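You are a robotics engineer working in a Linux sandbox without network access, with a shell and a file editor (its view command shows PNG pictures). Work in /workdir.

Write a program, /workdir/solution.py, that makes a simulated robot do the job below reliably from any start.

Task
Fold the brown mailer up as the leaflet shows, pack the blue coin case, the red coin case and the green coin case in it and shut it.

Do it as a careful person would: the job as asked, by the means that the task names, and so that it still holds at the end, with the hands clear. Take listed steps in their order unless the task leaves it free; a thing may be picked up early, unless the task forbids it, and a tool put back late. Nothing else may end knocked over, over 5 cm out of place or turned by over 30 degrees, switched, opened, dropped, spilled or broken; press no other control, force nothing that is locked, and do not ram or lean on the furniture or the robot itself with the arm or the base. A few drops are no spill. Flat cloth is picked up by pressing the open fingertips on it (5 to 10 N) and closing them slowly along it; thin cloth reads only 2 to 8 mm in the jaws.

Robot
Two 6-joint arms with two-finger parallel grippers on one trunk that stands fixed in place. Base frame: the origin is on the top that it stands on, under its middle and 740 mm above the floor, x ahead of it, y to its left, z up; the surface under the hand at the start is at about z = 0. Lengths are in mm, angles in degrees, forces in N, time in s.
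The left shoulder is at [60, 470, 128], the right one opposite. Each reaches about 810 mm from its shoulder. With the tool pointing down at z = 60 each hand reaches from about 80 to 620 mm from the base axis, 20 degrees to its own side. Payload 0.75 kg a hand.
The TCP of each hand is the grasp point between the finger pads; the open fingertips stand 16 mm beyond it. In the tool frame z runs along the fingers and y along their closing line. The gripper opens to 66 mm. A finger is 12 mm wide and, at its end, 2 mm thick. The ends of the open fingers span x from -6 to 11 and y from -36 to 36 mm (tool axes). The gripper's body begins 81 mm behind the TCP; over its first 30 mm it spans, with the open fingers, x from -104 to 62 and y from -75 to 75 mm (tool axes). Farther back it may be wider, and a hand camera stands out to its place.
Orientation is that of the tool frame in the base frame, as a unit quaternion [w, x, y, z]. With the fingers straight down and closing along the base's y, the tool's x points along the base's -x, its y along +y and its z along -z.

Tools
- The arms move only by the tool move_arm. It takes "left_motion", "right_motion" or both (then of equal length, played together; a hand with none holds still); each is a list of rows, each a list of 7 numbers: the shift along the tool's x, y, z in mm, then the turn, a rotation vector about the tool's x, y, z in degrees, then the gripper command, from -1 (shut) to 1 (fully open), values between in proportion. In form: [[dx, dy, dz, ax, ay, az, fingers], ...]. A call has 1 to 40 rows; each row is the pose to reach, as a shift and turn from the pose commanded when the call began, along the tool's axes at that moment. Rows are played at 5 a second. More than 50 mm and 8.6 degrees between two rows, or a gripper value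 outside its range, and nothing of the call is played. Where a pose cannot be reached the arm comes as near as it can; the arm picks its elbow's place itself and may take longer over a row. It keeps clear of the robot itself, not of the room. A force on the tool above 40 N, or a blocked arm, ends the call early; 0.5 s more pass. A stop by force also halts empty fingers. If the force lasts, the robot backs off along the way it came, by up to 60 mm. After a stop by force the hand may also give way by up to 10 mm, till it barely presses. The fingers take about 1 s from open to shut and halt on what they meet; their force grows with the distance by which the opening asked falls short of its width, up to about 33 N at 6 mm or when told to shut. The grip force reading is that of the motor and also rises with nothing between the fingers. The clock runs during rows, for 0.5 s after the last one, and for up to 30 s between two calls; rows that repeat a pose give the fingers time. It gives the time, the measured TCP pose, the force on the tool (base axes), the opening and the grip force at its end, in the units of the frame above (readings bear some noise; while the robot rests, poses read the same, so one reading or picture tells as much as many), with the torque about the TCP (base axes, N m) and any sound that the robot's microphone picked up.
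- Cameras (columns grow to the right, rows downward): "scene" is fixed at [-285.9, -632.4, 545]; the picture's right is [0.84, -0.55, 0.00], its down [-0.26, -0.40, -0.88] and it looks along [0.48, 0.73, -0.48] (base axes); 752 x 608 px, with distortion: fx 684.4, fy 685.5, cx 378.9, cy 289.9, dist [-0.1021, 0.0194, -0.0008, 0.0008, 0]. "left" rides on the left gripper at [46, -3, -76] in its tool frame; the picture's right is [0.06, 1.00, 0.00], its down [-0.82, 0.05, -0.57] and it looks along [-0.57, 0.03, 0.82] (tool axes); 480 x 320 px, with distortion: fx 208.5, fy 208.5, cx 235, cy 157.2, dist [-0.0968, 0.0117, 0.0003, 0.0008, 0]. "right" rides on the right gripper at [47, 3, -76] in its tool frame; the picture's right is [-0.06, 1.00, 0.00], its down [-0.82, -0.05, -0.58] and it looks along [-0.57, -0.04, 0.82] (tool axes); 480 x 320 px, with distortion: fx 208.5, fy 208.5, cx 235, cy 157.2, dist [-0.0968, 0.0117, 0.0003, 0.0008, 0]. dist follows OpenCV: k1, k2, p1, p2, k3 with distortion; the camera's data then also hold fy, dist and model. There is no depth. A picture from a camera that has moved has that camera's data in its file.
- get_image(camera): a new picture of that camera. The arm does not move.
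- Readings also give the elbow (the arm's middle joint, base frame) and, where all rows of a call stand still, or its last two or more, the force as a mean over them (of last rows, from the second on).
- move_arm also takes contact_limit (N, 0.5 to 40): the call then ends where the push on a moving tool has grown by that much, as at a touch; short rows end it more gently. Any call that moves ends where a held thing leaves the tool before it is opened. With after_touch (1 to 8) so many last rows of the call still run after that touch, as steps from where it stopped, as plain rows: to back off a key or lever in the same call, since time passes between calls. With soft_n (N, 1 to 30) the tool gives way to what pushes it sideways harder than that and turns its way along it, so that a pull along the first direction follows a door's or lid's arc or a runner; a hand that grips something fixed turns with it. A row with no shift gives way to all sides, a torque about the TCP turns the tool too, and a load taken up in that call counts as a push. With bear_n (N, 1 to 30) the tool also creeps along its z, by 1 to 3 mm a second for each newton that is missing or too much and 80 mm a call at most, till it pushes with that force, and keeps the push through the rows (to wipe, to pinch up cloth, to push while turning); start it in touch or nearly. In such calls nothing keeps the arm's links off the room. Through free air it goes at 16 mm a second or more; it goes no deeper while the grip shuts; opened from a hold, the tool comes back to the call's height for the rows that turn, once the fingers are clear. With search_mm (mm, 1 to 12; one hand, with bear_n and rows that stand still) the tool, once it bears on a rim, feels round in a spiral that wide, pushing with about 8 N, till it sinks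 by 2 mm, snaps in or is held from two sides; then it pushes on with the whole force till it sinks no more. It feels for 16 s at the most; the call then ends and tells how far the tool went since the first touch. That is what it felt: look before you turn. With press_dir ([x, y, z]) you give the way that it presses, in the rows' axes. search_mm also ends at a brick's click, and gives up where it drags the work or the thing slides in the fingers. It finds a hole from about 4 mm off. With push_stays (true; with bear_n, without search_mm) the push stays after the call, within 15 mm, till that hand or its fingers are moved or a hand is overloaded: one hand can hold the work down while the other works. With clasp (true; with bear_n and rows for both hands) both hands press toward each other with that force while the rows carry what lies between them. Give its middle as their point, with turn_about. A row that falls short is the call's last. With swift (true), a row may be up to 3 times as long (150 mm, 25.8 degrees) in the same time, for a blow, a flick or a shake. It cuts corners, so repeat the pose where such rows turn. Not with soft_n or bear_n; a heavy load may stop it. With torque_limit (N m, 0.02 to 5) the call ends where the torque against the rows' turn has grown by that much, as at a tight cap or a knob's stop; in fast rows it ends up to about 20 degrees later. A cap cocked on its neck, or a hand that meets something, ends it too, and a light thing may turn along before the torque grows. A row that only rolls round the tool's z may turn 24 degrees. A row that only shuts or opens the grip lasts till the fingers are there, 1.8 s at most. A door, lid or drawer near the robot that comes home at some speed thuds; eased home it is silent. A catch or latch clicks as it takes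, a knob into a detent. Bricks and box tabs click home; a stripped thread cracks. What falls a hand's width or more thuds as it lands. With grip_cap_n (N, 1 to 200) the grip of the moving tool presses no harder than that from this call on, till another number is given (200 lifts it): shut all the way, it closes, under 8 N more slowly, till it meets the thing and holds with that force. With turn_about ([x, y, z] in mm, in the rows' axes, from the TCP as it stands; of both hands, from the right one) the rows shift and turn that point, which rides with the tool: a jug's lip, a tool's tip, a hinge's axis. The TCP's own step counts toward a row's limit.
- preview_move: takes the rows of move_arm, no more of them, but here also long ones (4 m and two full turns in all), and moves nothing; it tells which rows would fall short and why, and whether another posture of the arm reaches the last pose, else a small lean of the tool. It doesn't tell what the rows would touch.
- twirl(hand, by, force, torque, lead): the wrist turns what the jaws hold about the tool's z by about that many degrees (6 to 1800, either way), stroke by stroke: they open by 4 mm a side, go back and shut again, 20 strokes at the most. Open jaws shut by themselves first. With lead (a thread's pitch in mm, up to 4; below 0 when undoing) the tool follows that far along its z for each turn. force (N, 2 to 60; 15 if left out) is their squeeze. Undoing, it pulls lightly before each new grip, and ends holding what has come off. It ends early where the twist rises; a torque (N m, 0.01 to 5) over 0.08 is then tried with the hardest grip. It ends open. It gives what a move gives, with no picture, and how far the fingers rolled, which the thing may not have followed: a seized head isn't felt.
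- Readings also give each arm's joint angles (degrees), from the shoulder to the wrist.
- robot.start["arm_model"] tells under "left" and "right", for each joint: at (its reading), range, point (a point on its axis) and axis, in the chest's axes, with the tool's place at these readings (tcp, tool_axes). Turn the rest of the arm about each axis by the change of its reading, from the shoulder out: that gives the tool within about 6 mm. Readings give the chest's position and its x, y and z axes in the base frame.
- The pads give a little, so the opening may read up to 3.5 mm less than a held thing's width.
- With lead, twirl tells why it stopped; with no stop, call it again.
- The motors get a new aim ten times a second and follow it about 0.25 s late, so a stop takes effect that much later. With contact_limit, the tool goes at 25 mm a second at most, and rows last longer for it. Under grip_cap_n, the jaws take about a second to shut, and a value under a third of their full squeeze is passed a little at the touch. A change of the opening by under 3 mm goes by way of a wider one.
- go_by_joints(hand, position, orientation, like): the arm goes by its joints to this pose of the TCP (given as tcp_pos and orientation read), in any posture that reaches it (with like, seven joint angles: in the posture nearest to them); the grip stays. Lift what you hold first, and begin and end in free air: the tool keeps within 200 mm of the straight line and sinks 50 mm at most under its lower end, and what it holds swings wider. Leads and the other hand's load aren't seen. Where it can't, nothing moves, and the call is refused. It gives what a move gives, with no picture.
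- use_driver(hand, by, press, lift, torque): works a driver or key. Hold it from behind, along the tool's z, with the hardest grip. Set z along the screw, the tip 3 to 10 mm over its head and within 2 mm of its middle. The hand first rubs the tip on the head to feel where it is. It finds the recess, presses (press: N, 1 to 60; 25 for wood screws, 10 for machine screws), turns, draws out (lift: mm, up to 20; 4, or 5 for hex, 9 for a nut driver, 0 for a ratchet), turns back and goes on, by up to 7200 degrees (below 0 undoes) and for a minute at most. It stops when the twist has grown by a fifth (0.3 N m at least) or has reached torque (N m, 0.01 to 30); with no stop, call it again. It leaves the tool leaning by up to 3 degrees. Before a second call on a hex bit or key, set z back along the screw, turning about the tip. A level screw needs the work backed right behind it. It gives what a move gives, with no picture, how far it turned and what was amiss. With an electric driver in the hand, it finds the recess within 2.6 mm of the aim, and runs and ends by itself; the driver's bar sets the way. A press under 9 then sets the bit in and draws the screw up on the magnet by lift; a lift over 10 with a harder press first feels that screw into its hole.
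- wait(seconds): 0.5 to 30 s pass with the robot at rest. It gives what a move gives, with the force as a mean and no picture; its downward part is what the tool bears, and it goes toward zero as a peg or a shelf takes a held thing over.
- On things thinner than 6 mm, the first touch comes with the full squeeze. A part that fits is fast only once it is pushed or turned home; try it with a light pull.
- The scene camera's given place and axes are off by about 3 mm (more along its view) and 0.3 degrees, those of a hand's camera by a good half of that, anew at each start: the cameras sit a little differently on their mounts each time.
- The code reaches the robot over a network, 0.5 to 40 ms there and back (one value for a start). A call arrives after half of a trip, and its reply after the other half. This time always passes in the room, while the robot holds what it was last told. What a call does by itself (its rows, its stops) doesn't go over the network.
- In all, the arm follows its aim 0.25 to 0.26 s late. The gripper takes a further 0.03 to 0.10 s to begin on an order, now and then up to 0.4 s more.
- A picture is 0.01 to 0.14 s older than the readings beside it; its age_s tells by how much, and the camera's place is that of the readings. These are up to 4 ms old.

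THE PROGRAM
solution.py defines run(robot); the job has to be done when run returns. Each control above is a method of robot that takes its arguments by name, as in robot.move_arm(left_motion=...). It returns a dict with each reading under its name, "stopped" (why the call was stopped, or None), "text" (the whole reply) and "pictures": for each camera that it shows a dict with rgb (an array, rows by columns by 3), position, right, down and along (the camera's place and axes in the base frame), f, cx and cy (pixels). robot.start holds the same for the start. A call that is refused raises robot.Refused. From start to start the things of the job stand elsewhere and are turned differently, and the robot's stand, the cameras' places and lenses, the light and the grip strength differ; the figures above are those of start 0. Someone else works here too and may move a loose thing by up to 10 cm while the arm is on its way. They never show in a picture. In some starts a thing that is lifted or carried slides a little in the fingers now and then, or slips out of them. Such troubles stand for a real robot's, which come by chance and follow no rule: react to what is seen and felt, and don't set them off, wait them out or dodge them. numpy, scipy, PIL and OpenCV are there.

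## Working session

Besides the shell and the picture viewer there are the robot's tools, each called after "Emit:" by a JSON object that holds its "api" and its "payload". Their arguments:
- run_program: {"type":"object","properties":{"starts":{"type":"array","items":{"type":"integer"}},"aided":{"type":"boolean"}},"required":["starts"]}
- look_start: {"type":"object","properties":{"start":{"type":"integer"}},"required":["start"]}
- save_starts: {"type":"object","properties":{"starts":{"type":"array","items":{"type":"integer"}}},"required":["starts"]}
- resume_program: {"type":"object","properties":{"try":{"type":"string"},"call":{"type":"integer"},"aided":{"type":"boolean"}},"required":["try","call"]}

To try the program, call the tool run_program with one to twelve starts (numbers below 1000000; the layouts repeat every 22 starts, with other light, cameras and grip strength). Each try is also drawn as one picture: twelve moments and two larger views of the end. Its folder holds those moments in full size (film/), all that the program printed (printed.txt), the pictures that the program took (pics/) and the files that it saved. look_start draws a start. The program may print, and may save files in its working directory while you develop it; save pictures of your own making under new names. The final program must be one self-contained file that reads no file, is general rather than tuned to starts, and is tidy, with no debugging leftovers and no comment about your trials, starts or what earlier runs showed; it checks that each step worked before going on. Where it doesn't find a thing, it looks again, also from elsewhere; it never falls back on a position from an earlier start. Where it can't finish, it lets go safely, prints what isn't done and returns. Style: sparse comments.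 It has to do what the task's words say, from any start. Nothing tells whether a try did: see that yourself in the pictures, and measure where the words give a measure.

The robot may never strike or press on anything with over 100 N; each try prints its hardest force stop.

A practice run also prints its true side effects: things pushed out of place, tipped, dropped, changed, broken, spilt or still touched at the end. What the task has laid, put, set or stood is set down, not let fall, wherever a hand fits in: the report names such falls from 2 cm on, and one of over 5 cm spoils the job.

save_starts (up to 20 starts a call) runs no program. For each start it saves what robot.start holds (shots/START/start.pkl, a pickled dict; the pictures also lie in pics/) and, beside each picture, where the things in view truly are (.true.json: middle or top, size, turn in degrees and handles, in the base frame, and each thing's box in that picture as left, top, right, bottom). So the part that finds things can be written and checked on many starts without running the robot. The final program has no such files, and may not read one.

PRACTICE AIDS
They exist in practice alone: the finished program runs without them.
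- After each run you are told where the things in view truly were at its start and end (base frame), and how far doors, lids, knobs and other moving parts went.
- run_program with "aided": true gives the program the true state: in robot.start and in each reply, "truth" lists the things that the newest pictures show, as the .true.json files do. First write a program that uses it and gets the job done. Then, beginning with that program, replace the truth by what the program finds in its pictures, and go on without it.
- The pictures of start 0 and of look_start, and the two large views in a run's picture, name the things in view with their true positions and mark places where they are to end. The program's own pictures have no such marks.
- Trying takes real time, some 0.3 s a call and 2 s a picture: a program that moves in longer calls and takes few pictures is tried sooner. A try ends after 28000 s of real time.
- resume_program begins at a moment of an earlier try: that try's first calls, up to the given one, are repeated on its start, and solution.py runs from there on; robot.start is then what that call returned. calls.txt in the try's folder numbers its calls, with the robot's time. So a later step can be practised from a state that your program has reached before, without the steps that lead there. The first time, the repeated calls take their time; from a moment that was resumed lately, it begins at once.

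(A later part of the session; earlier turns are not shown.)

```bash
cd /workdir && wc -l src/*.py && cat mk.py && cat src/job.py
```

```text
   174 src/arm.py
   167 src/arm_old.py
    46 src/box.py
    34 src/cam.py
   101 src/dev.py
    42 src/e1.py
    32 src/e2.py
    19 src/e3.py
    29 src/e4.py
    36 src/e5.py
    15 src/e6.py
    33 src/e7.py
    19 src/e8.py
   295 src/eye.py
    68 src/find.py
   838 src/job.py
   195 src/job_pry.py
    76 src/kin.py
     6 src/par.py
    13 src/paths.py
  2238 total
#!/usr/bin/env python3
"""mk.py [snap=RUN/STEP[:AS]] [until=STEP] [out=FILE]"""
import sys,pickle,py_compile,time
a=dict(x.split('=') for x in sys.argv[1:])
parts=a.get('parts','kin,cam,box,par,eye,find,arm,job,dev').split(',')
src=''.join(open(f'/workdir/src/{p}.py').read() for p in parts)
S=None
if 'snap' in a:
    run,step=a['snap'].split('/'); step,_,name=step.partition(':')
    import glob; d=glob.glob(f'/workdir/runs/{run}*')[0]
    S=pickle.load(open(f'{d}/snap_{step}.pkl','rb')); S=(name or S[0],S[1],S[2]); print('resume',d.split('/')[-1],'call',S[1])
src+=f'\nSNAP = {S!r}\nUNTIL = {a.get("until")!r}\nNOTES = {a.get("notes",1)}\nFAULTS = {[f.replace("_"," ") for f in a.get("faults","").split(",") if f]!r}\nTROUBLES = {a.get("troubles",6)}\n'
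out=a.get('out','/workdir/solution.py'); open(out,'w').write(src); py_compile.compile(out,doraise=True); print(time.strftime('%T'))

def knots(x, table):
    table = np.array(table, float)
    return [np.interp(x, table[:, 0], column) for column in table[:, 1:].T]

def span(a, b, step): return np.linspace(a, b, int(np.ceil(abs(b - a) / step)) + 1)

def spot(x, y, z, cam, lu, lv, gap=66): return np.array([x, y, z, cam, lu, lv, gap, 0, 0, 0], float)

def raised(x, by): return np.r_[x[:2], x[2] + by, x[3:]]

def backed(x, by): return np.r_[x[:3] - held(*x[3:6])[:, 2] * by, x[3:]]

def opened(x, gap): return np.r_[x[:6], gap, x[7:]]

def loaded(x, force): return np.r_[x[:7], force]

def reaching(arm, x, slack=22):
    """Leans a pose toward the arm's shoulder as far as its reach requires."""
    x, home = x.copy(), SHOULDER[arm.hand]
    way = (home - x[:3])[:2] / np.linalg.norm((home - x[:3])[:2])
    while np.linalg.norm(backed(x, HAND + 16)[:3] - home) > UPPER + FORE - slack and np.hypot(*x[4:6]) < 50:
        x[4:6] += way
    return x

def by_finger(x, way):
    """Moves a pose so that the inner edge of the finger that lies toward this way comes to its point."""
    y = held(*x[3:6])[:, 1]
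    return np.r_[x[:3] - y * np.sign(y @ way) * x[6] / 2, x[3:]]

def squared(x, way):
    """Rolls a pose until its closing line lies square to this way."""
    R = held(*x[3:6])
    return x + np.eye(len(x))[3] * np.degrees(np.arctan(-(R[:, 1] @ way) / (R[:, 0] @ way)))

PARK = {'left': spot(40, 265, 250, 60, -5, -5), 'right': spot(240, -110, 150, -60, 0, -15)}
# Where the box stands for each stage: inward from the table's edge, y, and its bearing.
STATIONS = {'back wall': (122, 197, 21), 'right back ear': (217, 193, 39), 'right wall': (211, 171, 49), 'left wall': (178, 154, 64),
            'packing': (213, 128, 61), 'wings': (291, 150, 3), 'lid': (267, 127, -20)}

class Job:
    def __init__(self, robot):
        self.robot, self.rig, self.tracker = robot, Rig(robot), Tracker()
        self.left, self.right = self.rig.left, self.rig.right
        self.tracker.x[PLACE] = 90, 200, 0
        self.table_edge, self.creases, self.least = None, {}, 0
        self.inside, self.case_route, self.clicks = {}, [], {1: 0, -1: 0}

    @property
    def place(self): return self.tracker.x[PLACE]

    @property
    def angles(self): return self.tracker.angles(self.tracker.x)

    def at(self, u, v, z, cam, lu=0, lv=0, gap=0, side=1, place=None):
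        """A pose given in the box's frame; on side -1 it is mirrored to the box's right."""
        x, y, yaw = self.place if place is None else place
        B = rz(yaw)
        return np.r_[B @ [u, side * v, z] + [x, y, 0], side * cam + yaw, B[:2, :2] @ [lu, side * lv], gap, 0, 0, 0]

    def way(self, u, v, z=0): return rz(self.place[2]) @ [u, v, z]

    def on(self, name, point, angles):
        """Where a point of a panel, given on the flat blank, is at these angles."""
        R, t = fold({**self.angles, **angles})[name]
        return R @ point + t

    # Looking

    def shoot(self, name): return Shot(name, self.robot.get_image(camera=name)['pictures'][name], self.rig.last)

    def view(self, name):
        for hand in HANDS: self.tracker.expect(PLAY[hand], 0, PLAY_SPREAD)
        shot = self.shoot(name)
        return shot, self.tracker.placed(shot)

    def expect(self, spread, angles):
        for name, value in angles.items(): self.tracker.expect(ANGLE[name], value, spread)

    def loosen(self, moved):
        T = self.tracker
        T.doubt(PLACE, [moved, moved, moved / 2])
        T.expect(LEVEL, 0, [.7, .5, .5])
        for index in ANGLE.values(): T.doubt(index, .3 if abs(T.x[index]) < 3 else 1.2)
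        for hand in HANDS: T.expect(PLAY[hand], 0, PLAY_SPREAD)

    def look(self, *arms, moved=1.5, guesses=([],)):
        """Updates the box's state from these hands' cameras, and from all cameras where they do not show it."""
        T, before = self.tracker, self.place
        self.loosen(moved)
        shots = [self.shoot(arm.hand) for arm in arms]
        found = T.accept(T.best(shots, guesses))
        if not found:
            self.robot.say('      weak', T.quality)  # dev
            shots += [self.shoot(name) for name in (*HANDS, 'scene') if all(shot.name != name for shot in shots)]
            found = any(T.accept(T.best([shot], guesses)) for shot in shots[len(arms):]) or T.locate(shots, 110, 30, guesses)
        for arm in self.left, self.right: arm.calibrate(T.x[ZERO[arm.hand]])
        self.log(found)  # dev
        if not found: raise Stuck('the mailer is out of sight')
        if np.hypot(*(self.place - before)[:2]) > 15 + 4 * moved: raise Stuck('the mailer has shifted')
        return shots[0]

    def find_box(self):
        L, T = self.left, self.tracker
        x, y, yaw = self.place
        for dx, dy, *rest in (0, 40, 250, 90, 0, -20), (40, 20, 260, 30, -18, 0), (60, -100, 260, 90, 0, -5):
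            L.travel(reaching(L, spot(x + dx, min(y + dy, 260), *rest)))
            self.loosen(0)
            T.x[PLACE] = *L.aim[:2] - [0, 40], yaw
            shot = self.shoot('left')
            if T.locate([shot], 130, 60, self.guesses()):
                self.log(True)  # dev
                return shot
        T.x[PLACE] = x, y, yaw
        raise Stuck('the mailer was not found')

    def begin(self, least, creases):
        """Notes the angles at which these creases should come to rest. Tells whether the first is still short of the least."""
        self.least, self.creases = least, creases
        return self.angles[next(iter(creases))] < least

    def guesses(self):
        """The creases in hand may be folded, half folded or flat."""
        return [[(ANGLE[name], share * angle, max(6, spread * angle)) for name, angle in self.creases.items()]
                for share, spread in ((1, 0), (.5, .2), (0, 0))[:3 if self.creases else 1]]

    def check(self, *arms):
        self.look(*arms, guesses=self.guesses())
        if self.begin(self.least, self.creases): raise Stuck('the crease is not folded far enough')

    # Holding and moving the box

    def rest(self, seconds): self.rig.last = self.robot.wait(seconds=seconds)

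    def hold(self, arm, pose, *via, force=20.):
        arm.travel(*via, raised(pose, 5))
        arm.press(pose[2], force)

    def let_go(self, arm):
        if arm.bearing: arm.follow([arm.unload()], step=6)

    def pinch(self, arm, pose, least, most):
        arm.follow([opened(pose, 0)] * 2)
        if not least < arm.gap < most: raise Stuck(f'the {arm.hand} hand did not get hold')

    def station(self, name): return np.add(STATIONS[name], [self.table_edge, 0, 0])

    def astray(self, name, by=30):
        off = self.station(name) - self.place
        return np.hypot(*off[:2]) + 2 * abs(off[2]) > by

    def carry(self, arm, name, force=10, bow=0):
        """Carries the box that this hand has pinched to a station, and holds it down there."""
        start, goal, hand = self.place, self.station(name), arm.aim.copy()
        def carried(t):
            place = start + (goal - start) * t + [0, bow * np.sin(np.pi * t), 0]
            B = rz(place[2] - start[2])[:2, :2]
            return spot(*place[:2] + B @ (hand[:2] - start[:2]), hand[2] + 2, hand[3] + place[2] - start[2], *B @ hand[4:6], 0)
        if self.astray(name, 15):
            arm.follow([carried(t) for t in np.linspace(0, 1, 9)], step=10, turn=4)
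            self.tracker.x[PLACE] = goal
            self.tracker.doubt(PLACE, [2.5, 2.5, 1])
        arm.follow([loaded(np.r_[arm.aim[:2], hand[2], arm.aim[3:]], [0, 0, -force])])

    def take_side(self, arm, *via):
        """Pinches the finished side wall on this hand's side and holds the box down by it."""
        if arm.bearing: return
        u, lean, z = (-8, -36, 37) if arm is self.left else (-13, -21, 28)
        def pose(): return self.at(u, 89.9, z, 0, lean, 0, 36, SIDE[arm.hand])
        arm.travel(*via, backed(pose(), 52))
        self.look(arm)
        arm.follow([pose()], step=14)
        self.pinch(arm, arm.aim, 5, 13)
        arm.follow([loaded(np.r_[arm.aim[:2], arm.pose[2], arm.aim[3:]], [0, 0, -10])])
        self.look(arm, moved=2)

    def let_wall_go(self, arm):
        if not arm.bearing: return
        arm.follow([loaded(arm.aim, [0, 0, 0]), loaded(opened(arm.aim, 34), [0, 0, 0])])
        arm.travel(backed(arm.aim, 55))

    # The flat blank

    def survey(self):
        """Finds the blank and the table's edge; the views of the blank also calibrate the arms."""
        L, R = self.left, self.right
        R.swing(PARK['right'])
        L.swing(spot(90, 240, 250, 90, 0, -20))
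        shots = [self.find_box()]
        L.travel(spot(130, 200, 200, 10, -18, 5))
        shots.append(self.look(L, moved=.5))
        L.travel(spot(230, 330, 260, 60, 0, 0))
        R.travel(spot(230, -60, 200, 10, -10, -15), spot(200, 110, 170, 10, -12, -28))
        shots.append(self.look(R, moved=.5))
        R.travel(spot(220, 60, 190, -60, 0, -20), spot(170, 110, 170, -160, 20, -25))
        self.look(R, moved=.5)
        R.travel(spot(240, -110, 150, -150, 5, -25))
        self.table_edge = table_edge(self.tracker, shots)
        self.robot.say('      edge', self.table_edge, self.tracker.x[ZERO['left']], self.tracker.x[ZERO['right']])  # dev

    def free_of_cloth(self):
        """Where the cloth lies on the tuck, holds it down and draws the blank out from under it."""
        L, R = self.left, self.right
        L.travel(spot(self.place[0] + 35, 200, 220, 165, 12, 0))
        cam = self.tracker.placed(self.look(L))
        rim = np.array([(255, -84), (272, -77), *[(279, v) for v in range(-60, 61, 10)], (272, 77), (255, 84)])
        red = sample(cam, coloured(cam.rgb, 'red'), np.array([[self.at(u, v, 2, 0)[:3] for u, v in rim]]))[0] > .5
        if red.any():
            v = min(np.clip(rim[red, 1].mean(), -45, 45), max(-75, 240 - self.at(286, 0, 0, 0)[1]))
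            cloth = self.at(286, v, 2, 180, -3, 0, 66)
            grip = reaching(R, spot(self.place[0] + 85, min(self.place[1] - 15, 210), CARD, -95, -8, -15, 0))
            self.hold(L, cloth, raised(cloth, 130), raised(cloth, 35), force=8)
            self.hold(R, grip, backed(grip, 110) - [40, 90, *[0] * 8], backed(grip, 60), force=26)
            start, move = R.pose[:2], np.array([self.table_edge + 80 - self.place[0], np.clip(195 - self.place[1], 0, 25)])
            for _ in range(3):
                rest = start + move - R.pose[:2]
                if rest[0] > -8: break
                R.follow([reaching(R, np.r_[R.moved(*rest)[:4], 5, R.aim[5:]])], step=19)
            R.follow([np.r_[R.pose[:2], R.aim[2:]]])
            self.tracker.x[:2] += R.pose[:2] - start
            self.tracker.doubt(PLACE, [6, 10, 7])
            L.follow([L.moved(dx=45)], step=12)
            self.let_go(L)
            L.travel(L.moved(dz=90))
        self.push_cloth_back()
        if R.bearing:
            self.let_go(R)
            R.travel(backed(R.aim, 50), spot(240, -110, 150, -150, 5, -25))

    def push_cloth_back(self):
        """Pushes back any part of the cloth that reaches into the room that the folding needs."""
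        L, limit = self.left, self.table_edge + 420
        grid = plane(np.arange(250, limit + 12, 3.), np.arange(20, 380, 3.), 3)
        for _ in range(5):
            L.travel(spot(305, 200, 200, 180, 5, 0))
            _, cam = self.view('left')
            red = grid[cv2.erode(np.uint8(sample(cam, coloured(cam.rgb, 'red'), grid) > .5), np.ones((5, 5))) > 0]
            self.robot.say(f'[{self.robot.n}]   cloth', len(red), red[np.argmin(red[:, 0])] if len(red) else '')  # dev
            if not len(red) or red[:, 0].min() > limit: return
            nearest = red[np.argmin(red[:, 0])]
            x, y, _ = red[np.linalg.norm(red - nearest, axis=1) < 22].mean(0)
            press = reaching(L, spot(x, y, 2, 90, -3, -10, 0))
            self.hold(L, press, raised(press, 50), force=8)
            L.follow([reaching(L, L.moved(dx=limit + 42 - x))], step=12)
            self.let_go(L)
            L.travel(L.moved(dz=60))

    def lay_out(self):
        """Slides the blank till its front wall juts over the table's edge. Gives where along it a finger can get under."""
        L = self.left
        def hook(): return 27 * np.sign(self.place[2] - 8)
        def off(): return np.array([self.table_edge - 26 - self.at(-112, hook(), 0, 0)[0], 205 + max(self.place[2], 0) - self.place[1]])
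        def press(z, gap): return self.at(20, np.clip(225 - self.place[1], -45, 10), z, 0, -8, 8, gap)
        L.travel(self.at(130, 0, 150, 70, -15, 0, 66), press(110, 66))
        self.look(L, moved=6)
        if (np.abs(off()) < [6, 10]).all(): return hook()
        self.hold(L, press(CARD, 0), force=24)
        for _ in range(6):
            move, start = off(), L.pose[:2]
            if (np.abs(move) < [5, 10]).all():
                self.let_go(L)
                return hook()
            L.follow([L.moved(*(move * 1.1 + 3 * move / np.linalg.norm(move)))], step=16)
            self.tracker.x[:2] += L.pose[:2] - start
            self.look(L, moved=3 + .08 * np.linalg.norm(move))
        raise Stuck('the blank did not slide to the edge of the table')

    # Front and back wall

    @staticmethod
    def edge_poses(pose):
        """pose makes a hand's pose from the way out of a crease, the height, the outward lean and the opening.
        Gives the way out, and the pose that puts the outer finger's tip at a distance and angle from the crease."""
        out = pose(201, 0, 0, 0)[:3] - pose(200, 0, 0, 0)[:3]
        def arc(r, angle, lean, gap):
            c, s = cs(angle)
            return by_finger(pose(r * c + 1.2 * s, 1.5 + r * s - 1.2 * c, lean, gap), out)
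        return out, arc

    def front_wall(self):
        L, R = self.left, self.right
< truncated lines 317-576 >
...s[side] += arm.follow(poses, **pace).count('click')
        above, astride = self.at(u - 12, 89.9, 80, 0, lean, 0, 34, side), self.at(u, 89.9, 26, 0, lean, 0, 34, side)
        loose = self.begin(80, {('outer', side): 90, ('top', side): 80, ('inner', side): 100})
        if loose:
            self.clicks[side] = 0
            self.roll_wall(arm, holder, u, lean, skew)
            rocking(pose(66, 28, -6, 38), pose(75, 24.5, -9, 29), pose(84.9, 24, -9, 15.5, 3), step=5)
        else:
            arm.travel(above)
            arm.follow([astride, pose(84.9, 24, -9, 15.5, 3)])
        rocking(*[shut(-9, 6)] * 3)
        self.note('squeezed', arm)  # dev
        for _ in range(3):
            rocking(shut(3, 4), turn=3)
            rocking(shut(-12, 8), turn=3)
            if self.clicks[side] > 1: break
        self.note('rocked', arm)  # dev
        if loose and self.clicks[side] < 2: raise Stuck('the tabs did not click in')
        arm.follow([loaded(opened(arm.aim, 24), [0, 0, 0])] * 2)
        arm.follow([astride])
        arm.travel(above)
        self.expect(2, {('back ear', side): 90, ('front ear', side): 90})
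        self.check(arm)

    def right_wall(self):
        self.hold_for_right_side()
        self.side_wall(self.right, self.left, -10, -12, 44)

    def left_wall(self):
        self.hold_for_left_side()
        self.side_wall(self.left, self.right, -12, -10, 0)
        self.left.travel(self.at(-10, 130, 130, 0, -8, 0, 34), PARK['left'])

    # Packing

    def to_packing(self):
        L, R = self.left, self.right
        if R.bearing or self.astray('packing'):
            self.take_side(R)
            self.carry(R, 'packing')
            self.let_wall_go(R)
            self.look(R, L)
            R.travel(spot(235, -40, 110, 20, -14, -5))

    def look_inside(self):
        """Notes for each coin case in the box the points of the floor plan that it covers."""
        R = self.right
        beside = self.at(-15, -110, 100, -12, -15, 0, 66)
        R.travel(beside if R.aim[2] > 60 else np.r_[R.aim[:2], 80, R.aim[3:]], self.at(0, 5, 84, 0, -15, 0, 66))
        cam = self.tracker.placed(self.look(R))
        plan = plane(np.arange(-46, 47, 2.), np.arange(-78, 79, 2.), CARD + CASE_HEIGHT)
        grid = plan @ rz(self.place[2]).T + [*self.place[:2], 0]
        seen = {colour: plan[sample(cam, coloured(cam.rgb, colour), grid) > .5][:, :2] for colour in CASES}
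        self.robot.say('      inside', {c: (len(p), p.mean(0).round() if len(p) else '') for c, p in seen.items()})  # dev
        self.inside = {colour: points for colour, points in seen.items() if len(points) > 70}
        R.travel(beside)

    def seek_case(self, colour):
        R = self.right
        for view in spot(290, -130, 130, 10, 5, 0), spot(290, -260, 130, -10, 5, 0), spot(200, -200, 200, 0, -5, -5), spot(300, 0, 150, 0, 0, -15):
            R.travel(view)
            place = find_case([CaseView(*self.view(name)) for name in ('right', 'scene')], colour, TRAY)
            self.log_case(colour, place)  # dev
            if place is not None: return place
        raise Stuck(f'the {colour} coin case was not found')

    @staticmethod
    def case_grip(colour, place):
        """The grip across a case that keeps the hand clear of the pole at the origin and of its own shoulder."""
        x, y, yaw = place
        home = SHOULDER['right'][:2]
        azimuth = np.degrees(np.arctan2(y - home[1], x - home[0]))
        def room(pose):
            body = np.array([[a, b, c] for a, c in ((62, -90), (-110, -108), (-110, -160), (0, -96)) for b in np.linspace(-62, 62, 5)])
            at = (body @ held(*pose[3:6]).T + pose[:3])[:, :2]
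            return min(np.hypot(*at.T).min() - 23, np.hypot(*(at - home).T).min() - 125, 45)
        options = []
        for turn in range(0, 360, 90 if CASES[colour][0] == CASES[colour][1] else 180):
            along = (yaw + turn - azimuth) % 360 - 360
            cam = azimuth + np.clip(along, -345, -15)
            pose = spot(x, y, TRAY + 3, cam, *(-15 * cs(cam)))
            options.append((room(pose) - abs(cam - 60) / 30 - 2 * abs(cam - azimuth - along), pose))
        return max(options, key=lambda o: o[0])[1]

    def pick(self, colour):
        """Takes hold of a coin case. Gives the way from there to the side of the box."""
        R = self.right
        def rolled(start, end, z, gap): return [spot(225, -110, z, cam, *(-15 * cs(cam)), gap) for cam in span(start, end, 25)]
        place = self.seek_case(colour)
        grip = self.case_grip(colour, place)
        R.travel(*rolled(R.aim[3], grip[3], 100, 66), raised(grip, 70))
        edges, tint, place = CaseView(*self.view('right')).fit(colour, TRAY, place[:2], place[2:], 14)
        self.log_case(colour, place, edges, tint)  # dev
        grip = self.case_grip(colour, place)
        if edges < .6 or tint < -.05 or abs(grip[3] - R.aim[3]) > 40: raise Stuck(f'the {colour} coin case is not where it was')
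        R.follow([raised(grip, 25), grip], step=14)
        width = CASES[colour][1]
        self.pinch(R, grip, width - 5, width + 3)
        return [R.aim, R.moved(dz=33), *rolled(grip[3], 35, 40, 0), self.at(-35, -150, 45, -15, -15, 4), self.at(-20, -130, 76, -10, -15, 3)]

    def pack(self, colour, v):
        R, self.creases = self.right, {}
        self.to_packing()
        if self.inside is None: self.look_inside()
        if colour in self.inside: return
        covered = sum((np.abs(points - [0, v]) < np.array(CASES[colour]) / 2 - 4).all(1).sum() for points in self.inside.values())
        floor = CARD + CASE_HEIGHT * (covered > 30)
        self.case_route = self.pick(colour) + [self.at(0, v, 76, 0, -15, 0)]
        self.inside = None
        R.follow(self.case_route[1:], step=25, turn=8)
        self.note('over box')  # dev
        if R.gap < 35: raise Stuck(f'the {colour} coin case has slipped out')
        tip = R.pose
        edges, _, place = CaseView(*self.view('right')).fit(colour, tip[2] - 3, tip[:2], [self.place[2]], 20)
        slid = (place - tip[:3])[:2] @ self.way(1, 0)[:2] * (edges > .6)
        self.robot.say('      slid', round(slid, 1), round(edges, 2), R.gap)  # dev
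        down = self.at(2 - np.clip(slid, -12, 20), v, floor + 3, 0, -15, 0)
        R.follow([np.r_[down[:2], R.aim[2:]], raised(down, 5)], step=14)
        R.follow([down], step=3)
        R.follow([R.moved(gap=54)] * 2)
        self.look_inside()
        if colour not in self.inside: raise Stuck(f'the {colour} coin case is not in the box')

    # The lid

    def wing(self, arm):
        side = SIDE[arm.hand]
        def pose(angle, r=40, off=None):
            lid, away, gap, lu, lv = knots(angle, [(0, 3, 5, 0, 15, 58), (45, 11, 4, 30, 8, 62), (90, 5, 1, 60, 0, 65), (125, 0, 0, 42, 0, 66), (160, 0, 0, 16, 0, 67), (168, 0, 0, 10, 0, 67)])
            tip = self.on(('wing', 1), [113.4 + 54, 82 + r, -(off or away)], {('wing', 1): angle, 'lid': self.angles['lid'] + lid})
            return by_finger(self.at(*tip, 90, lu, lv, gap, side), self.way(-1, 0))
        arm.travel(pose(0, 85, 16))
        self.look(arm)
        arm.follow([pose(0, 40, 16)] + [pose(a) for a in span(0, 90, 10)], step=10)
        self.note('wing 90', arm)  # dev
        arm.follow([pose(a) for a in span(90, 168, 10)], step=8)
        self.rest(4)
        arm.follow([pose(a) for a in span(168, 105, 5)] + [backed(pose(105), 16)], step=4)
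        arm.travel(backed(arm.aim, 60), self.at(-25, 110, 175, 118, -8, 12, 66, side))
        self.expect(3, {'lid': 7})
        self.check(arm)

    def left_wing(self):
        if not self.begin(80, {('wing', 1): 96}): return
        self.take_side(self.right)
        self.carry(self.right, 'wings')
        self.left.travel(self.at(-20, 140, 240, 75, 10, 5), self.at(70, 175, 190, 90, 15, 40))
        self.wing(self.left)

    def hold_left_wall(self):
        self.take_side(self.left, self.at(-20, 160, 150, 60, 0, 25, 36), self.at(-45, 110, 100, 10, -25, 0, 36))

    def right_wing(self):
        L, R = self.left, self.right
        if not self.begin(80, {('wing', -1): 96}): return
        self.hold_left_wall()
        self.let_wall_go(R)
        if self.astray('wings'): self.carry(L, 'wings')
        R.travel(self.at(-20, 170, 120, 45, -5, 30, 0, -1), self.at(50, 190, 130, 90, 12, 48, 0, -1))
        self.wing(R)

    def back_the_box(self):
        """Sets the right hand behind the back wall, so that the box cannot slide or tip while the lid is worked."""
        L, R = self.left, self.right
        if R.aim[2] < 60: return
        R.travel(self.at(70, 200, 130, 130, 25, 40, 50, -1))
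        if self.astray('lid'):
            self.hold_left_wall()
            self.carry(L, 'lid')
        R.travel(self.at(130, -110, 90, -180, 45, -20, 50))
        self.look(R)
        stop = squared(self.at(*self.on('back', [55.5 + 36, -14, -8], {}), -186, 47, -14, 50), self.way(1, 0))
        R.follow([stop + np.r_[self.way(25, 0, 8), np.zeros(7)], stop], step=12)
        if L.bearing:
            self.let_wall_go(L)
            L.travel(self.at(-70, 110, 170, 30, -25, 0, 40))

    def tuck(self):
        L = self.left
        if not self.begin(35, {'tuck': 54}): return
        self.back_the_box()
        def pose(angle, gap, r=20):
            lid = np.interp(angle, [50, 100], [self.angles['lid'], 3])
            tip = self.on('tuck', [221.1 + r, 0, 1.5], {'tuck': angle, 'lid': lid})
            return self.at(*tip, 90, 90 - self.angles['back'] - lid - angle, 4, gap)
        start = max(0, self.angles['tuck'] - 5)
        L.travel(self.at(-30, 40, 260, 90, -10, 4, 40), pose(start, 40, 75))
        self.look(L)
        L.follow([pose(start, 40)], step=12)
        self.pinch(L, L.aim, .7, 5)
        L.follow([pose(a, 0) for a in span(start, 100, 10)], turn=6)
        self.rest(2)
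        self.note('tuck held', L)  # dev
        L.follow([pose(a, 0) for a in span(100, 60, 10)], turn=6)
        L.follow([pose(60, 40), pose(60, 40), pose(60, 40, 80)], step=14)
        self.check(L)

    def lower_lid(self):
        """Draws the lid down by a fingertip on the tuck, which it bends in behind the front wall."""
        L, R = self.left, self.right
        def pose(k, more=0, off=1):
            back, lid, tuck, lean = knots(k, [(0, now['back'], 0, now['tuck'] + 2, 25), (1, 88, 25, 92, 10), (2, 89, 48, 112 + more / 2, -12),
                                              (3, 89, 60, 117 + more, -22), (4, 90, 72, 114 + more, -30), (5, 90, 82, 100 + more / 2, -33)])
            tip = self.on('tuck', [221.1 + 26, 0, -off], {'tuck': tuck, 'lid': max(lid, now['lid']), 'back': back})
            return by_finger(self.at(*tip, 90, min(lean, 32 - now['lid'] * .8), 4, 50), self.way(-1, 0))
        now = self.angles
        L.travel(self.at(-30, 0, 250, 90, -10, 4, 50), pose(0, off=25))
        self.look(L, R)
        now = self.angles
        L.follow([pose(k) for k in span(0, 3, .2)], step=7, turn=4)
        self.expect(2, {'back': 89})
        self.expect(6, {'lid': max(59, now['lid']), 'tuck': 108})
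        self.look(L, R)
        more = np.clip(110 - self.angles['tuck'], -3, 12)
        L.follow([pose(k, more) for k in span(3, 4, .2)], step=5, turn=4)
        self.note('entered', L)  # dev
        L.follow([pose(k, more) for k in span(4, 5, .2)], step=7, turn=4)
        self.note('lowered', L)  # dev

    def shut_lid(self):
        L, R = self.left, self.right
        if not self.begin(85, {'lid': 92, 'tuck': 90}): return
        self.back_the_box()
        def pose(total, lean, gap, force):
            tip = self.on('lid', [113.4 + 67, 0, 0], {'back': 88, 'lid': total - 88})
            return loaded(by_finger(self.at(*tip, 90, lean, 4, gap), self.way(1, 0)), [0, 0, -force])
        self.lower_lid()
        L.follow([pose(166, -20, 52, 1)], step=4, turn=3)
        L.follow([pose(169, -16, 66, 2), pose(180, -12, 66, 6)], step=4, turn=3)
        self.note('pressed', L)  # dev
        self.rest(6)
        L.follow([raised(L.unload(), 10)], step=4)
        L.travel(raised(L.aim, 70))
        R.travel(backed(R.aim, 50))
        self.rest(5)
        self.expect(3, {'back': 88, ('wing', 1): 95, ('wing', -1): 95})
        self.check(L, R)

    # Trouble

    def put_case_back(self):
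        R, route = self.right, self.case_route
        if R.aim[6] or R.gap < 35 or not route: return
        nearest = np.argmin([np.linalg.norm((x - R.aim)[:4]) for x in route])
        R.follow([np.r_[R.aim[:2], route[nearest][2], R.aim[3:]], *route[nearest::-1]], step=14)

    def back_off(self, arm):
        eased = spot(*arm.pose, min(max(arm.aim[6], arm.gap + 20), 66))
        arm.follow([eased] * 3)
        arm.follow([reaching(arm, backed(eased, 60))])

    def park(self, arm):
        park = PARK[arm.hand]
        if arm is self.left: arm.travel(np.r_[arm.aim[:2], park[2], arm.aim[3], park[4:]])
        else: arm.travel(np.r_[park[:3], arm.aim[3], park[4:]])

    def withdraw(self):
        """Lets go of all that is held and takes both hands clear."""
        L, R = self.left, self.right
        for move in (self.put_case_back, lambda: self.back_off(R), lambda: self.back_off(L), lambda: self.park(R), lambda: R.swing(PARK['right']),
                     lambda: self.park(L), lambda: L.swing(PARK['left'])):
            try:
                move()
            except (Stuck, self.robot.Refused) as trouble:
                print(f'While withdrawing, {trouble}.')
        self.case_route = []

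    def attempt(self, step, tries=4):
        for again in range(tries):
            try:
                if again and self.table_edge is not None:
                    self.find_box()
                    self.left.travel(PARK['left'])
                step()
                return True
            except (Stuck, self.robot.Refused) as trouble:
                print(f'Letting go: {trouble}.')
                self.trouble(trouble)  # dev
                self.withdraw()
        return False

    def steps(self):
        return {'finding the mailer': self.survey, 'freeing it of the cloth': self.free_of_cloth,
                'front wall': self.front_wall, 'back wall': self.press_back,
                'right back ear': self.right_back_ear, 'upright back wall': self.straighten_back, 'right front ear': self.right_front_ear, 'right wall': self.right_wall,
                'left back ear': self.left_back_ear, 'left front ear': self.left_front_ear, 'left wall': self.left_wall,
                'blue coin case': lambda: self.pack('blue', 27), 'red coin case': lambda: self.pack('red', -27), 'green coin case': lambda: self.pack('green', 0),
                'left wing': self.left_wing, 'right wing': self.right_wing, 'tuck': self.tuck, 'shutting the lid': self.shut_lid}

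def run(robot):
    job = Job(robot)
    steps = job.steps()
    for name in list(steps):
        if not job.attempt(steps[name]):
            print('Not done:', ', '.join(steps))
            return
        del steps[name]
    print('The mailer is folded, packed and shut.')
```

```bash
cd /workdir && sed -n 275,545p src/job.py
```

```text
        def arc(r, angle, lean, gap):
            c, s = cs(angle)
            return by_finger(pose(r * c + 1.2 * s, 1.5 + r * s - 1.2 * c, lean, gap), out)
        return out, arc

    def front_wall(self):
        L, R = self.left, self.right
        if not self.begin(65, {'front': 83}): return
        hook, start = self.lay_out(), max(16, self.angles['front'] - 10)
        def pose(a, z, lean, gap): return self.at(-55.5 - a, hook, z, 90, -lean, 0, gap)
        out, arc = self.edge_poses(pose)
        def below(inward): return by_finger(pose(56.5 - inward, -14, 50, 50), out)
        def behind(angle): return arc(43.5, angle, *knots(angle, [(16, 42, 50), (30, 36, 50), (70, 30, 34), (90, 30, 26)]))
        flat = self.angles['front'] < 20
        L.travel(*[] if flat else [L.moved(dz=70)], self.at(-40, -10, 60 if flat else 90, 45, -20, 0, 50), raised(below(-16), 45) if flat else backed(behind(start), 50))
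        base = self.at(22, -32, CARD, -170 - self.place[2], *(rz(-self.place[2])[:2, :2] @ [25, -33]))
        self.hold(R, base, backed(base, 150), backed(base, 45))
        self.look(R, L, moved=3)
        if flat: L.follow([below(-16), below(12), arc(43.5, 0, 50, 50), behind(start)], step=9)
        self.note('begun', L)  # dev
        L.follow([behind(a) for a in span(start, 148, 6)], step=7)
        self.rest(6)
        self.note('front held', L)  # dev
        L.follow([behind(a) for a in span(148, 81, 8)], step=10)
        L.travel(self.at(-70, -10, 85, 90, -15, 0, 34))
        self.expect(3, {('front ear', 1): -3, ('front ear', -1): -3})
        self.check(L, R)
        self.let_go(R)
        R.travel(backed(R.aim, 50), spot(215, 20, 90, -150, 10, -32, 0))

    def to_back_station(self):
        L, front = self.left, self.angles['front']
        def grip(): return self.at(self.on('front', [-84, 0, 1.5], {})[0] + 2, 45, 30, 90, 0, 0, 34)
        L.travel(raised(grip(), 42))
        self.look(L)
        L.follow([grip()], step=14)
        self.pinch(L, L.aim, .7, 5)
        self.expect(2, {'front': 89})
        self.carry(L, 'back wall', 0, 22)
        self.look(L)
        self.expect(3, {'front': front})

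    def crease_back(self):
        """Rocks the base up about the back crease, which leaves the lid standing off the table."""
        L, R = self.left, self.right
        hold = (-160, 8, -41)
        self.hold(R, self.at(84, -58, CARD, *hold), self.at(90, -95, 45, *hold))
        hand, crease = L.aim.copy(), self.at(55.5, 0, 0, 0)[:3]
        def tilted(a): return np.r_[crease + rot(self.way(0, 1), a) @ (hand[:3] - crease), hand[3], hand[4:6] + self.way(.6 * a, 0)[:2], hand[6:]]
        L.follow([tilted(a) for a in span(0, 30, 4)], step=12)
        self.note('top', R)  # dev
        L.follow([tilted(a) for a in span(30, 8, 4)], step=14)
        self.let_go(R)
        R.travel(self.at(40, -165, 60, *hold))
        L.follow([tilted(a) for a in span(8, 0, 4)], step=14)
        self.expect(3, {'back': 7})

    def let_front_go(self):
        L = self.left
        L.follow([opened(L.aim, 25)])
        L.travel(raised(L.aim, 55))

    def hold_flap(self):
        """Holds the blank down by its right flap, which springs up from the table."""
        R, hold = self.right, (-180, 8, -36)
        if R.bearing: return
        pose = self.at(-5, -150, CARD, *hold)
        R.travel(self.at(10, -160, 55, *hold), raised(pose, 22))
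        R.follow([pose], step=6)
        R.bear(CARD, 20)

    def back_wall(self):
        L, R = self.left, self.right
        if not self.begin(60, {'back': 80}): return
        self.to_back_station()
        if self.angles['back'] < 12: self.crease_back()
        self.let_front_go()
        def pose(a, z, lean, gap): return self.at(55.5 + a, np.interp(a, [-150, 100], [0, -35]), z, 90, lean, np.interp(a, [-100, 200], [18, -6]), gap)
        _, arc = self.edge_poses(pose)
        def behind(a, r=None):
            reach, lean, gap = knots(a, [(30, 200, 38, 50), (70, 200, 30, 34), (90, 200, 25, 26), (150, 203, -10, 26)])
            return arc(r or reach, a, lean, gap)
        def rise(): return self.angles['back'] + .7 * self.angles['lid']
        up = max(0, rise() - 12)
        L.travel(*[self.at(0, 20, 250, 90, 0, 0, 30)] * bool(up), self.at(110, 20, 135 + 2.5 * up, 90, 0, 0, 30), arc(230, 20 + up, 25, 50))
        self.hold_flap()
        self.look(L, R, moved=3)
        if rise() < 4: raise Stuck('the lid did not rise off the table')
        L.follow([behind(12 + up, 230), behind(4 + up, 228), behind(4 + up, 203), behind(12 + up)], step=9)
        self.note('under', L)  # dev
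        L.follow([behind(a) for a in span(12 + up, 45 + up, 5)], step=14)
        self.note('lid rising', L)  # dev
        L.follow([behind(a) for a in span(45 + up, 153, 5)], step=18)
        self.rest(6)
        L.follow([behind(a) for a in span(153, 82, 5)], step=25)
        L.travel(L.moved(dz=40))
        self.expect(3, {'lid': 9, 'tuck': 1.5, ('back ear', 1): -2, ('back ear', -1): -2})
        self.check(L, R)

    def press_back(self):
        """Overbends the back crease from behind the lid, so that the wall stands upright."""
        L, R = self.left, self.right
        self.back_wall()
        self.begin(79, {'back': 87})
        if self.astray('back wall') and not R.bearing:
            self.to_back_station()
            self.let_front_go()
            L.travel(self.at(-30, 20, 250, 90, 0, 0, 0))
        self.hold_flap()
        def behind(angle, off=1, force=0.):
            c, s = cs(angle)
            x = self.at(*self.on('lid', [145, -15, -off], {'back': angle}), 90, max(136 - angle, -8), 0, 0)
            return loaded(x, force * self.way(-s, 0, c))
        L.travel(self.at(130, -15, 235, 90, 25, 0, 0), behind(self.angles['back'], 45))
        self.look(L, R)
        now = self.angles['back']
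        L.follow([behind(now)] + [behind(a, force=2.5) for a in span(now + 10, 153, 6)], step=12)
        self.rest(6)
        self.note('back held', R)  # dev
        L.follow([behind(a) for a in span(153, 80, 6)], step=14)
        L.travel(behind(80, 45), self.at(130, -15, 235, 90, 25, 0, 0))
        self.expect(3, {'front': 80, ('back ear', 1): -10, ('back ear', -1): -10})
        self.check(L, R)
        self.let_go(R)
        R.travel(self.at(10, -190, 60, -180, 8, -36), self.at(10, -190, 100, -180, 8, -36), spot(280, -20, 110, -150, 10, -32, 0))
        L.travel(self.at(100, 30, 250, 90, 10, 0, 34))

    # Ears and side walls

    def hold_front(self):
        L, R = self.left, self.right
        if L.bearing: return
        R.swing(self.at(60, 230, 110, 60, -5, 48, 0, -1, place=self.station('right back ear')))
        L.travel(self.at(-10, 50, 250, 90, 0, 0, 34), self.at(-70, 60, 170, 90, -10, 10, 34))
        L.swing(self.at(-62, 60, 130, -90, -6, 25, 50))
        self.look(L, moved=3)
        def pose(u): return self.at(u, 54, 30, -90, -1.5, 29, 50)
        L.travel(raised(pose(-62.5), 50))
        L.follow([pose(-62.5)], step=14)
        self.pinch(L, pose(-56.5), .7, 5)
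        self.expect(2, {'front': 87})

    def hold_for_right_side(self):
        L, R = self.left, self.right
        if L.bearing and not self.astray('right wall', 20): return
        self.hold_front()
        R.travel(self.at(0, 175, 80, 40, -15, 35, 30, -1, place=self.station('right back ear')))
        self.carry(L, 'right wall')
        self.look(R)

    def hold_for_left_side(self):
        L, R = self.left, self.right
        if R.bearing: return
        self.let_wall_go(L)
        L.travel(self.at(-40, 130, 110, -45, -15, 30, 34), self.at(-10, 190, 100, 0, -10, 35, 0))
        self.take_side(R)
        self.carry(R, 'left wall')

    def ear(self, arm, name, side, cams):
        back = name == 'back ear'
        leans = np.c_[(0, 90, 162), cams, [(-8, 53), (-25, 35), (-36, 9)] if back else [(-9, 38), (-16, 37), (6, 31)]]
        def pose(angle, r=38, off=5):
            tip = self.on((name, 1), [78 if back else -84, 89.8 + r, -off], {(name, 1): angle})
            return self.at(*tip, *knots(angle, leans), 0, side)
        start = max(self.angles[name, side] - 15, min(self.angles[name, side], -8))
        arm.travel(*[] if back else [self.at(-20, 165, 85, .7 * cams[0], -15, 30, 0, side)], pose(start, 85, 13))
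        self.look(arm)
        arm.follow([pose(start, 38, 13)] + [pose(a) for a in span(start + 8, 162, 10)], step=11)
        self.rest(3)
        self.note(name + ' held', arm)  # dev
        if back and side < 0: self.expect(7, {'back': self.angles['back'] - 10})
        arm.follow([pose(a) for a in span(162, 75, 10)], step=12)
        arm.travel(pose(60, 85), *[] if back else [self.at(-10, 200, 75, .8 * cams[0], -4, 45, 60, side)])
        self.check(arm)

    def right_back_ear(self):
        if not self.begin(65, {('back ear', -1): 88}): return
        self.hold_front()
        self.carry(self.left, 'right back ear')
        self.ear(self.right, 'back ear', -1, (60, 28, 2))

    def straighten_back(self):
        """Folding the first ear leans the back wall out; this stands it up again by that ear."""
        R = self.right
        self.begin(79, {'back': 84})
        self.hold_for_right_side()
        def pose(angle, gap):
            return self.at(*self.on(('back ear', 1), [55.5 + 26, 89.8 + 33, 1.5], {'back': angle, ('back ear', 1): 88}), 0, 17 - .55 * angle, 3, gap, -1)
        now = max(self.angles['back'], 65)
        if now > 85: return
        R.travel(reaching(R, backed(pose(now, 36), 45)))
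        R.follow([pose(now, 36)], step=12)
        self.pinch(R, R.aim, .7, 5)
        R.follow([loaded(pose(a, 0), [0, 0, -4]) for a in span(now, 91, 4)], step=5, turn=4)
        self.note('ear down', R)  # dev
        R.follow([pose(89, 30), pose(89, 30)])
        R.travel(backed(R.aim, 55))
        self.check(R)

    def right_front_ear(self):
        if not self.begin(65, {('front ear', -1): 88}): return
        self.hold_for_right_side()
        self.ear(self.right, 'front ear', -1, (55, 65, 75))

    def left_back_ear(self):
        if not self.begin(65, {('back ear', 1): 88}): return
        self.hold_for_left_side()
        self.left.travel(self.at(40, 205, 80, 4, -8, 48, 0))
        self.ear(self.left, 'back ear', 1, (4, 4, 5))

    def left_front_ear(self):
        if not self.begin(65, {('front ear', 1): 88}): return
        self.hold_for_left_side()
        self.ear(self.left, 'front ear', 1, (5, 0, -5))

    def roll_wall(self, arm, holder, u, lean, skew):
        """Raises a side flap and rolls it over the ears."""
        side = SIDE[arm.hand]
        outer, top, inner = ((name, side) for name in ('outer', 'top', 'inner'))
        now = [self.angles[name] for name in (outer, top, inner)]
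        flat, begun = sum(now) < 25, min(sum(now), 145)
        stages = [(0, 0, 0, 0) if flat else (begun, *now), *[(90, 90, 0, 0)] * int(begun < 80), (160, 90, 55, 15), (200, 90, 80, 30), (270, 90, 90, 90)]
        def pose(turn, lv, gap, finger=1, r=38, force=0., off=0):
            angles = dict(zip([('outer', 1), ('top', 1), ('inner', 1)], knots(turn, stages)))
            cam, lu = knots(turn, [(0, skew, -4), (90, .4 * skew, lean), (168, .4 * skew, lean - 8), (200, 0, lean - 8), (260, 0, lean)])
            x = self.at(*self.on(('inner', 1), [u, 158.2 + r, -off], angles), cam * (lv > 0), lu, lv, gap, side)
            c, s = cs(turn)
            return loaded(by_finger(x, finger * self.way(0, side)), force * self.way(0, -side * s * (finger > 0), c))
        def behind(turn, **where):
            lv, gap, force = knots(turn, [(4, 45, 60, 0), (45, 36, 50, 1), (90, 30, 30, 1.5), (110, 30, 30, 2.5), (168, 32, 28, 3)])
            return pose(turn, lv, gap, force=force, **where)
        def astride(turn):
            v = (pose(turn, 0, 0)[:3] - self.at(0, 0, 0, 0)[:3]) @ self.way(0, side)
            return pose(turn, 0, np.interp(turn, [185, 215, 245], [110, 102, 97]) - v, -1, force=3)
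        if flat:
            arm.travel(raised(pose(0, 45, 60, r=70), 45))
            self.look(arm)
            down, pivot, roll = holder.aim.copy(), self.at(0, -93, 0, 0, side=side)[:3], 5.5 * side
            holder.follow([spot(*pivot + rot(self.way(1, 0), roll) @ (down[:3] - pivot) + [0, 0, 3], down[3], *down[4:6] + self.way(0, -roll)[:2], 0)], step=10, turn=2)
            arm.follow([raised(pose(0, 45, 60, r=70), 8)], step=12)
            arm.follow([raised(pose(0, 45, 60), 8)], step=10)
            holder.follow([down], step=10, turn=2)
            self.expect(3, {outer: 7, top: 4, inner: 3})
            self.look(arm, moved=2)
            arm.follow([behind(t) for t in span(6, 90, 6)], step=12)
            self.expect(3, {outer: 83, top: 7, inner: 6})
            self.look(arm, holder, guesses=([], [(ANGLE[outer], 5, 6)]))
            if self.angles[outer] < 60: raise Stuck('the flap did not come up')
            self.note('flap up')  # dev
            begun = 90
        else:
            arm.travel(behind(begun, r=95, off=10))
            arm.follow([behind(begun, off=10)])
        arm.follow([behind(t) for t in span(begun, 168, 10)], step=8)
        self.note('rolled', arm)  # dev
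        arm.follow([pose(168, 28, 0, force=3), pose(168, 0, 0, force=3), astride(170), astride(170)], step=8)
        arm.follow([astride(t) for t in span(170, 225, 8)], step=7)
        self.note('half down', arm)  # dev
        if np.linalg.norm(arm.miss) > 14: raise Stuck('the inner wall does not go down')

    def side_wall(self, arm, holder, u, lean, skew):
        """Rolls a side wall, then squeezes it and rocks the hand, which lifts the tabs over the floor and sinks them in their slots."""
        side = SIDE[arm.hand]
        def pose(v, z, lv, gap, down=0):
            return loaded(by_finger(self.at(u, v, z, 0, lean, lv, gap, side), self.way(0, -side)), [0, 0, -down])
        def shut(lv, down): return opened(pose(84.9, 24, lv, 10 + .6 * max(-lv, 0), down), 0)
        def rocking(*poses, **pace): self.clicks[side] += arm.follow(poses, **pace).count('click')
        above, astride = self.at(u - 12, 89.9, 80, 0, lean, 0, 34, side), self.at(u, 89.9, 26, 0, lean, 0, 34, side)
        loose = self.begin(80, {('outer', side): 90, ('top', side): 80, ('inner', side): 100})
        if loose:
            self.clicks[side] = 0
```

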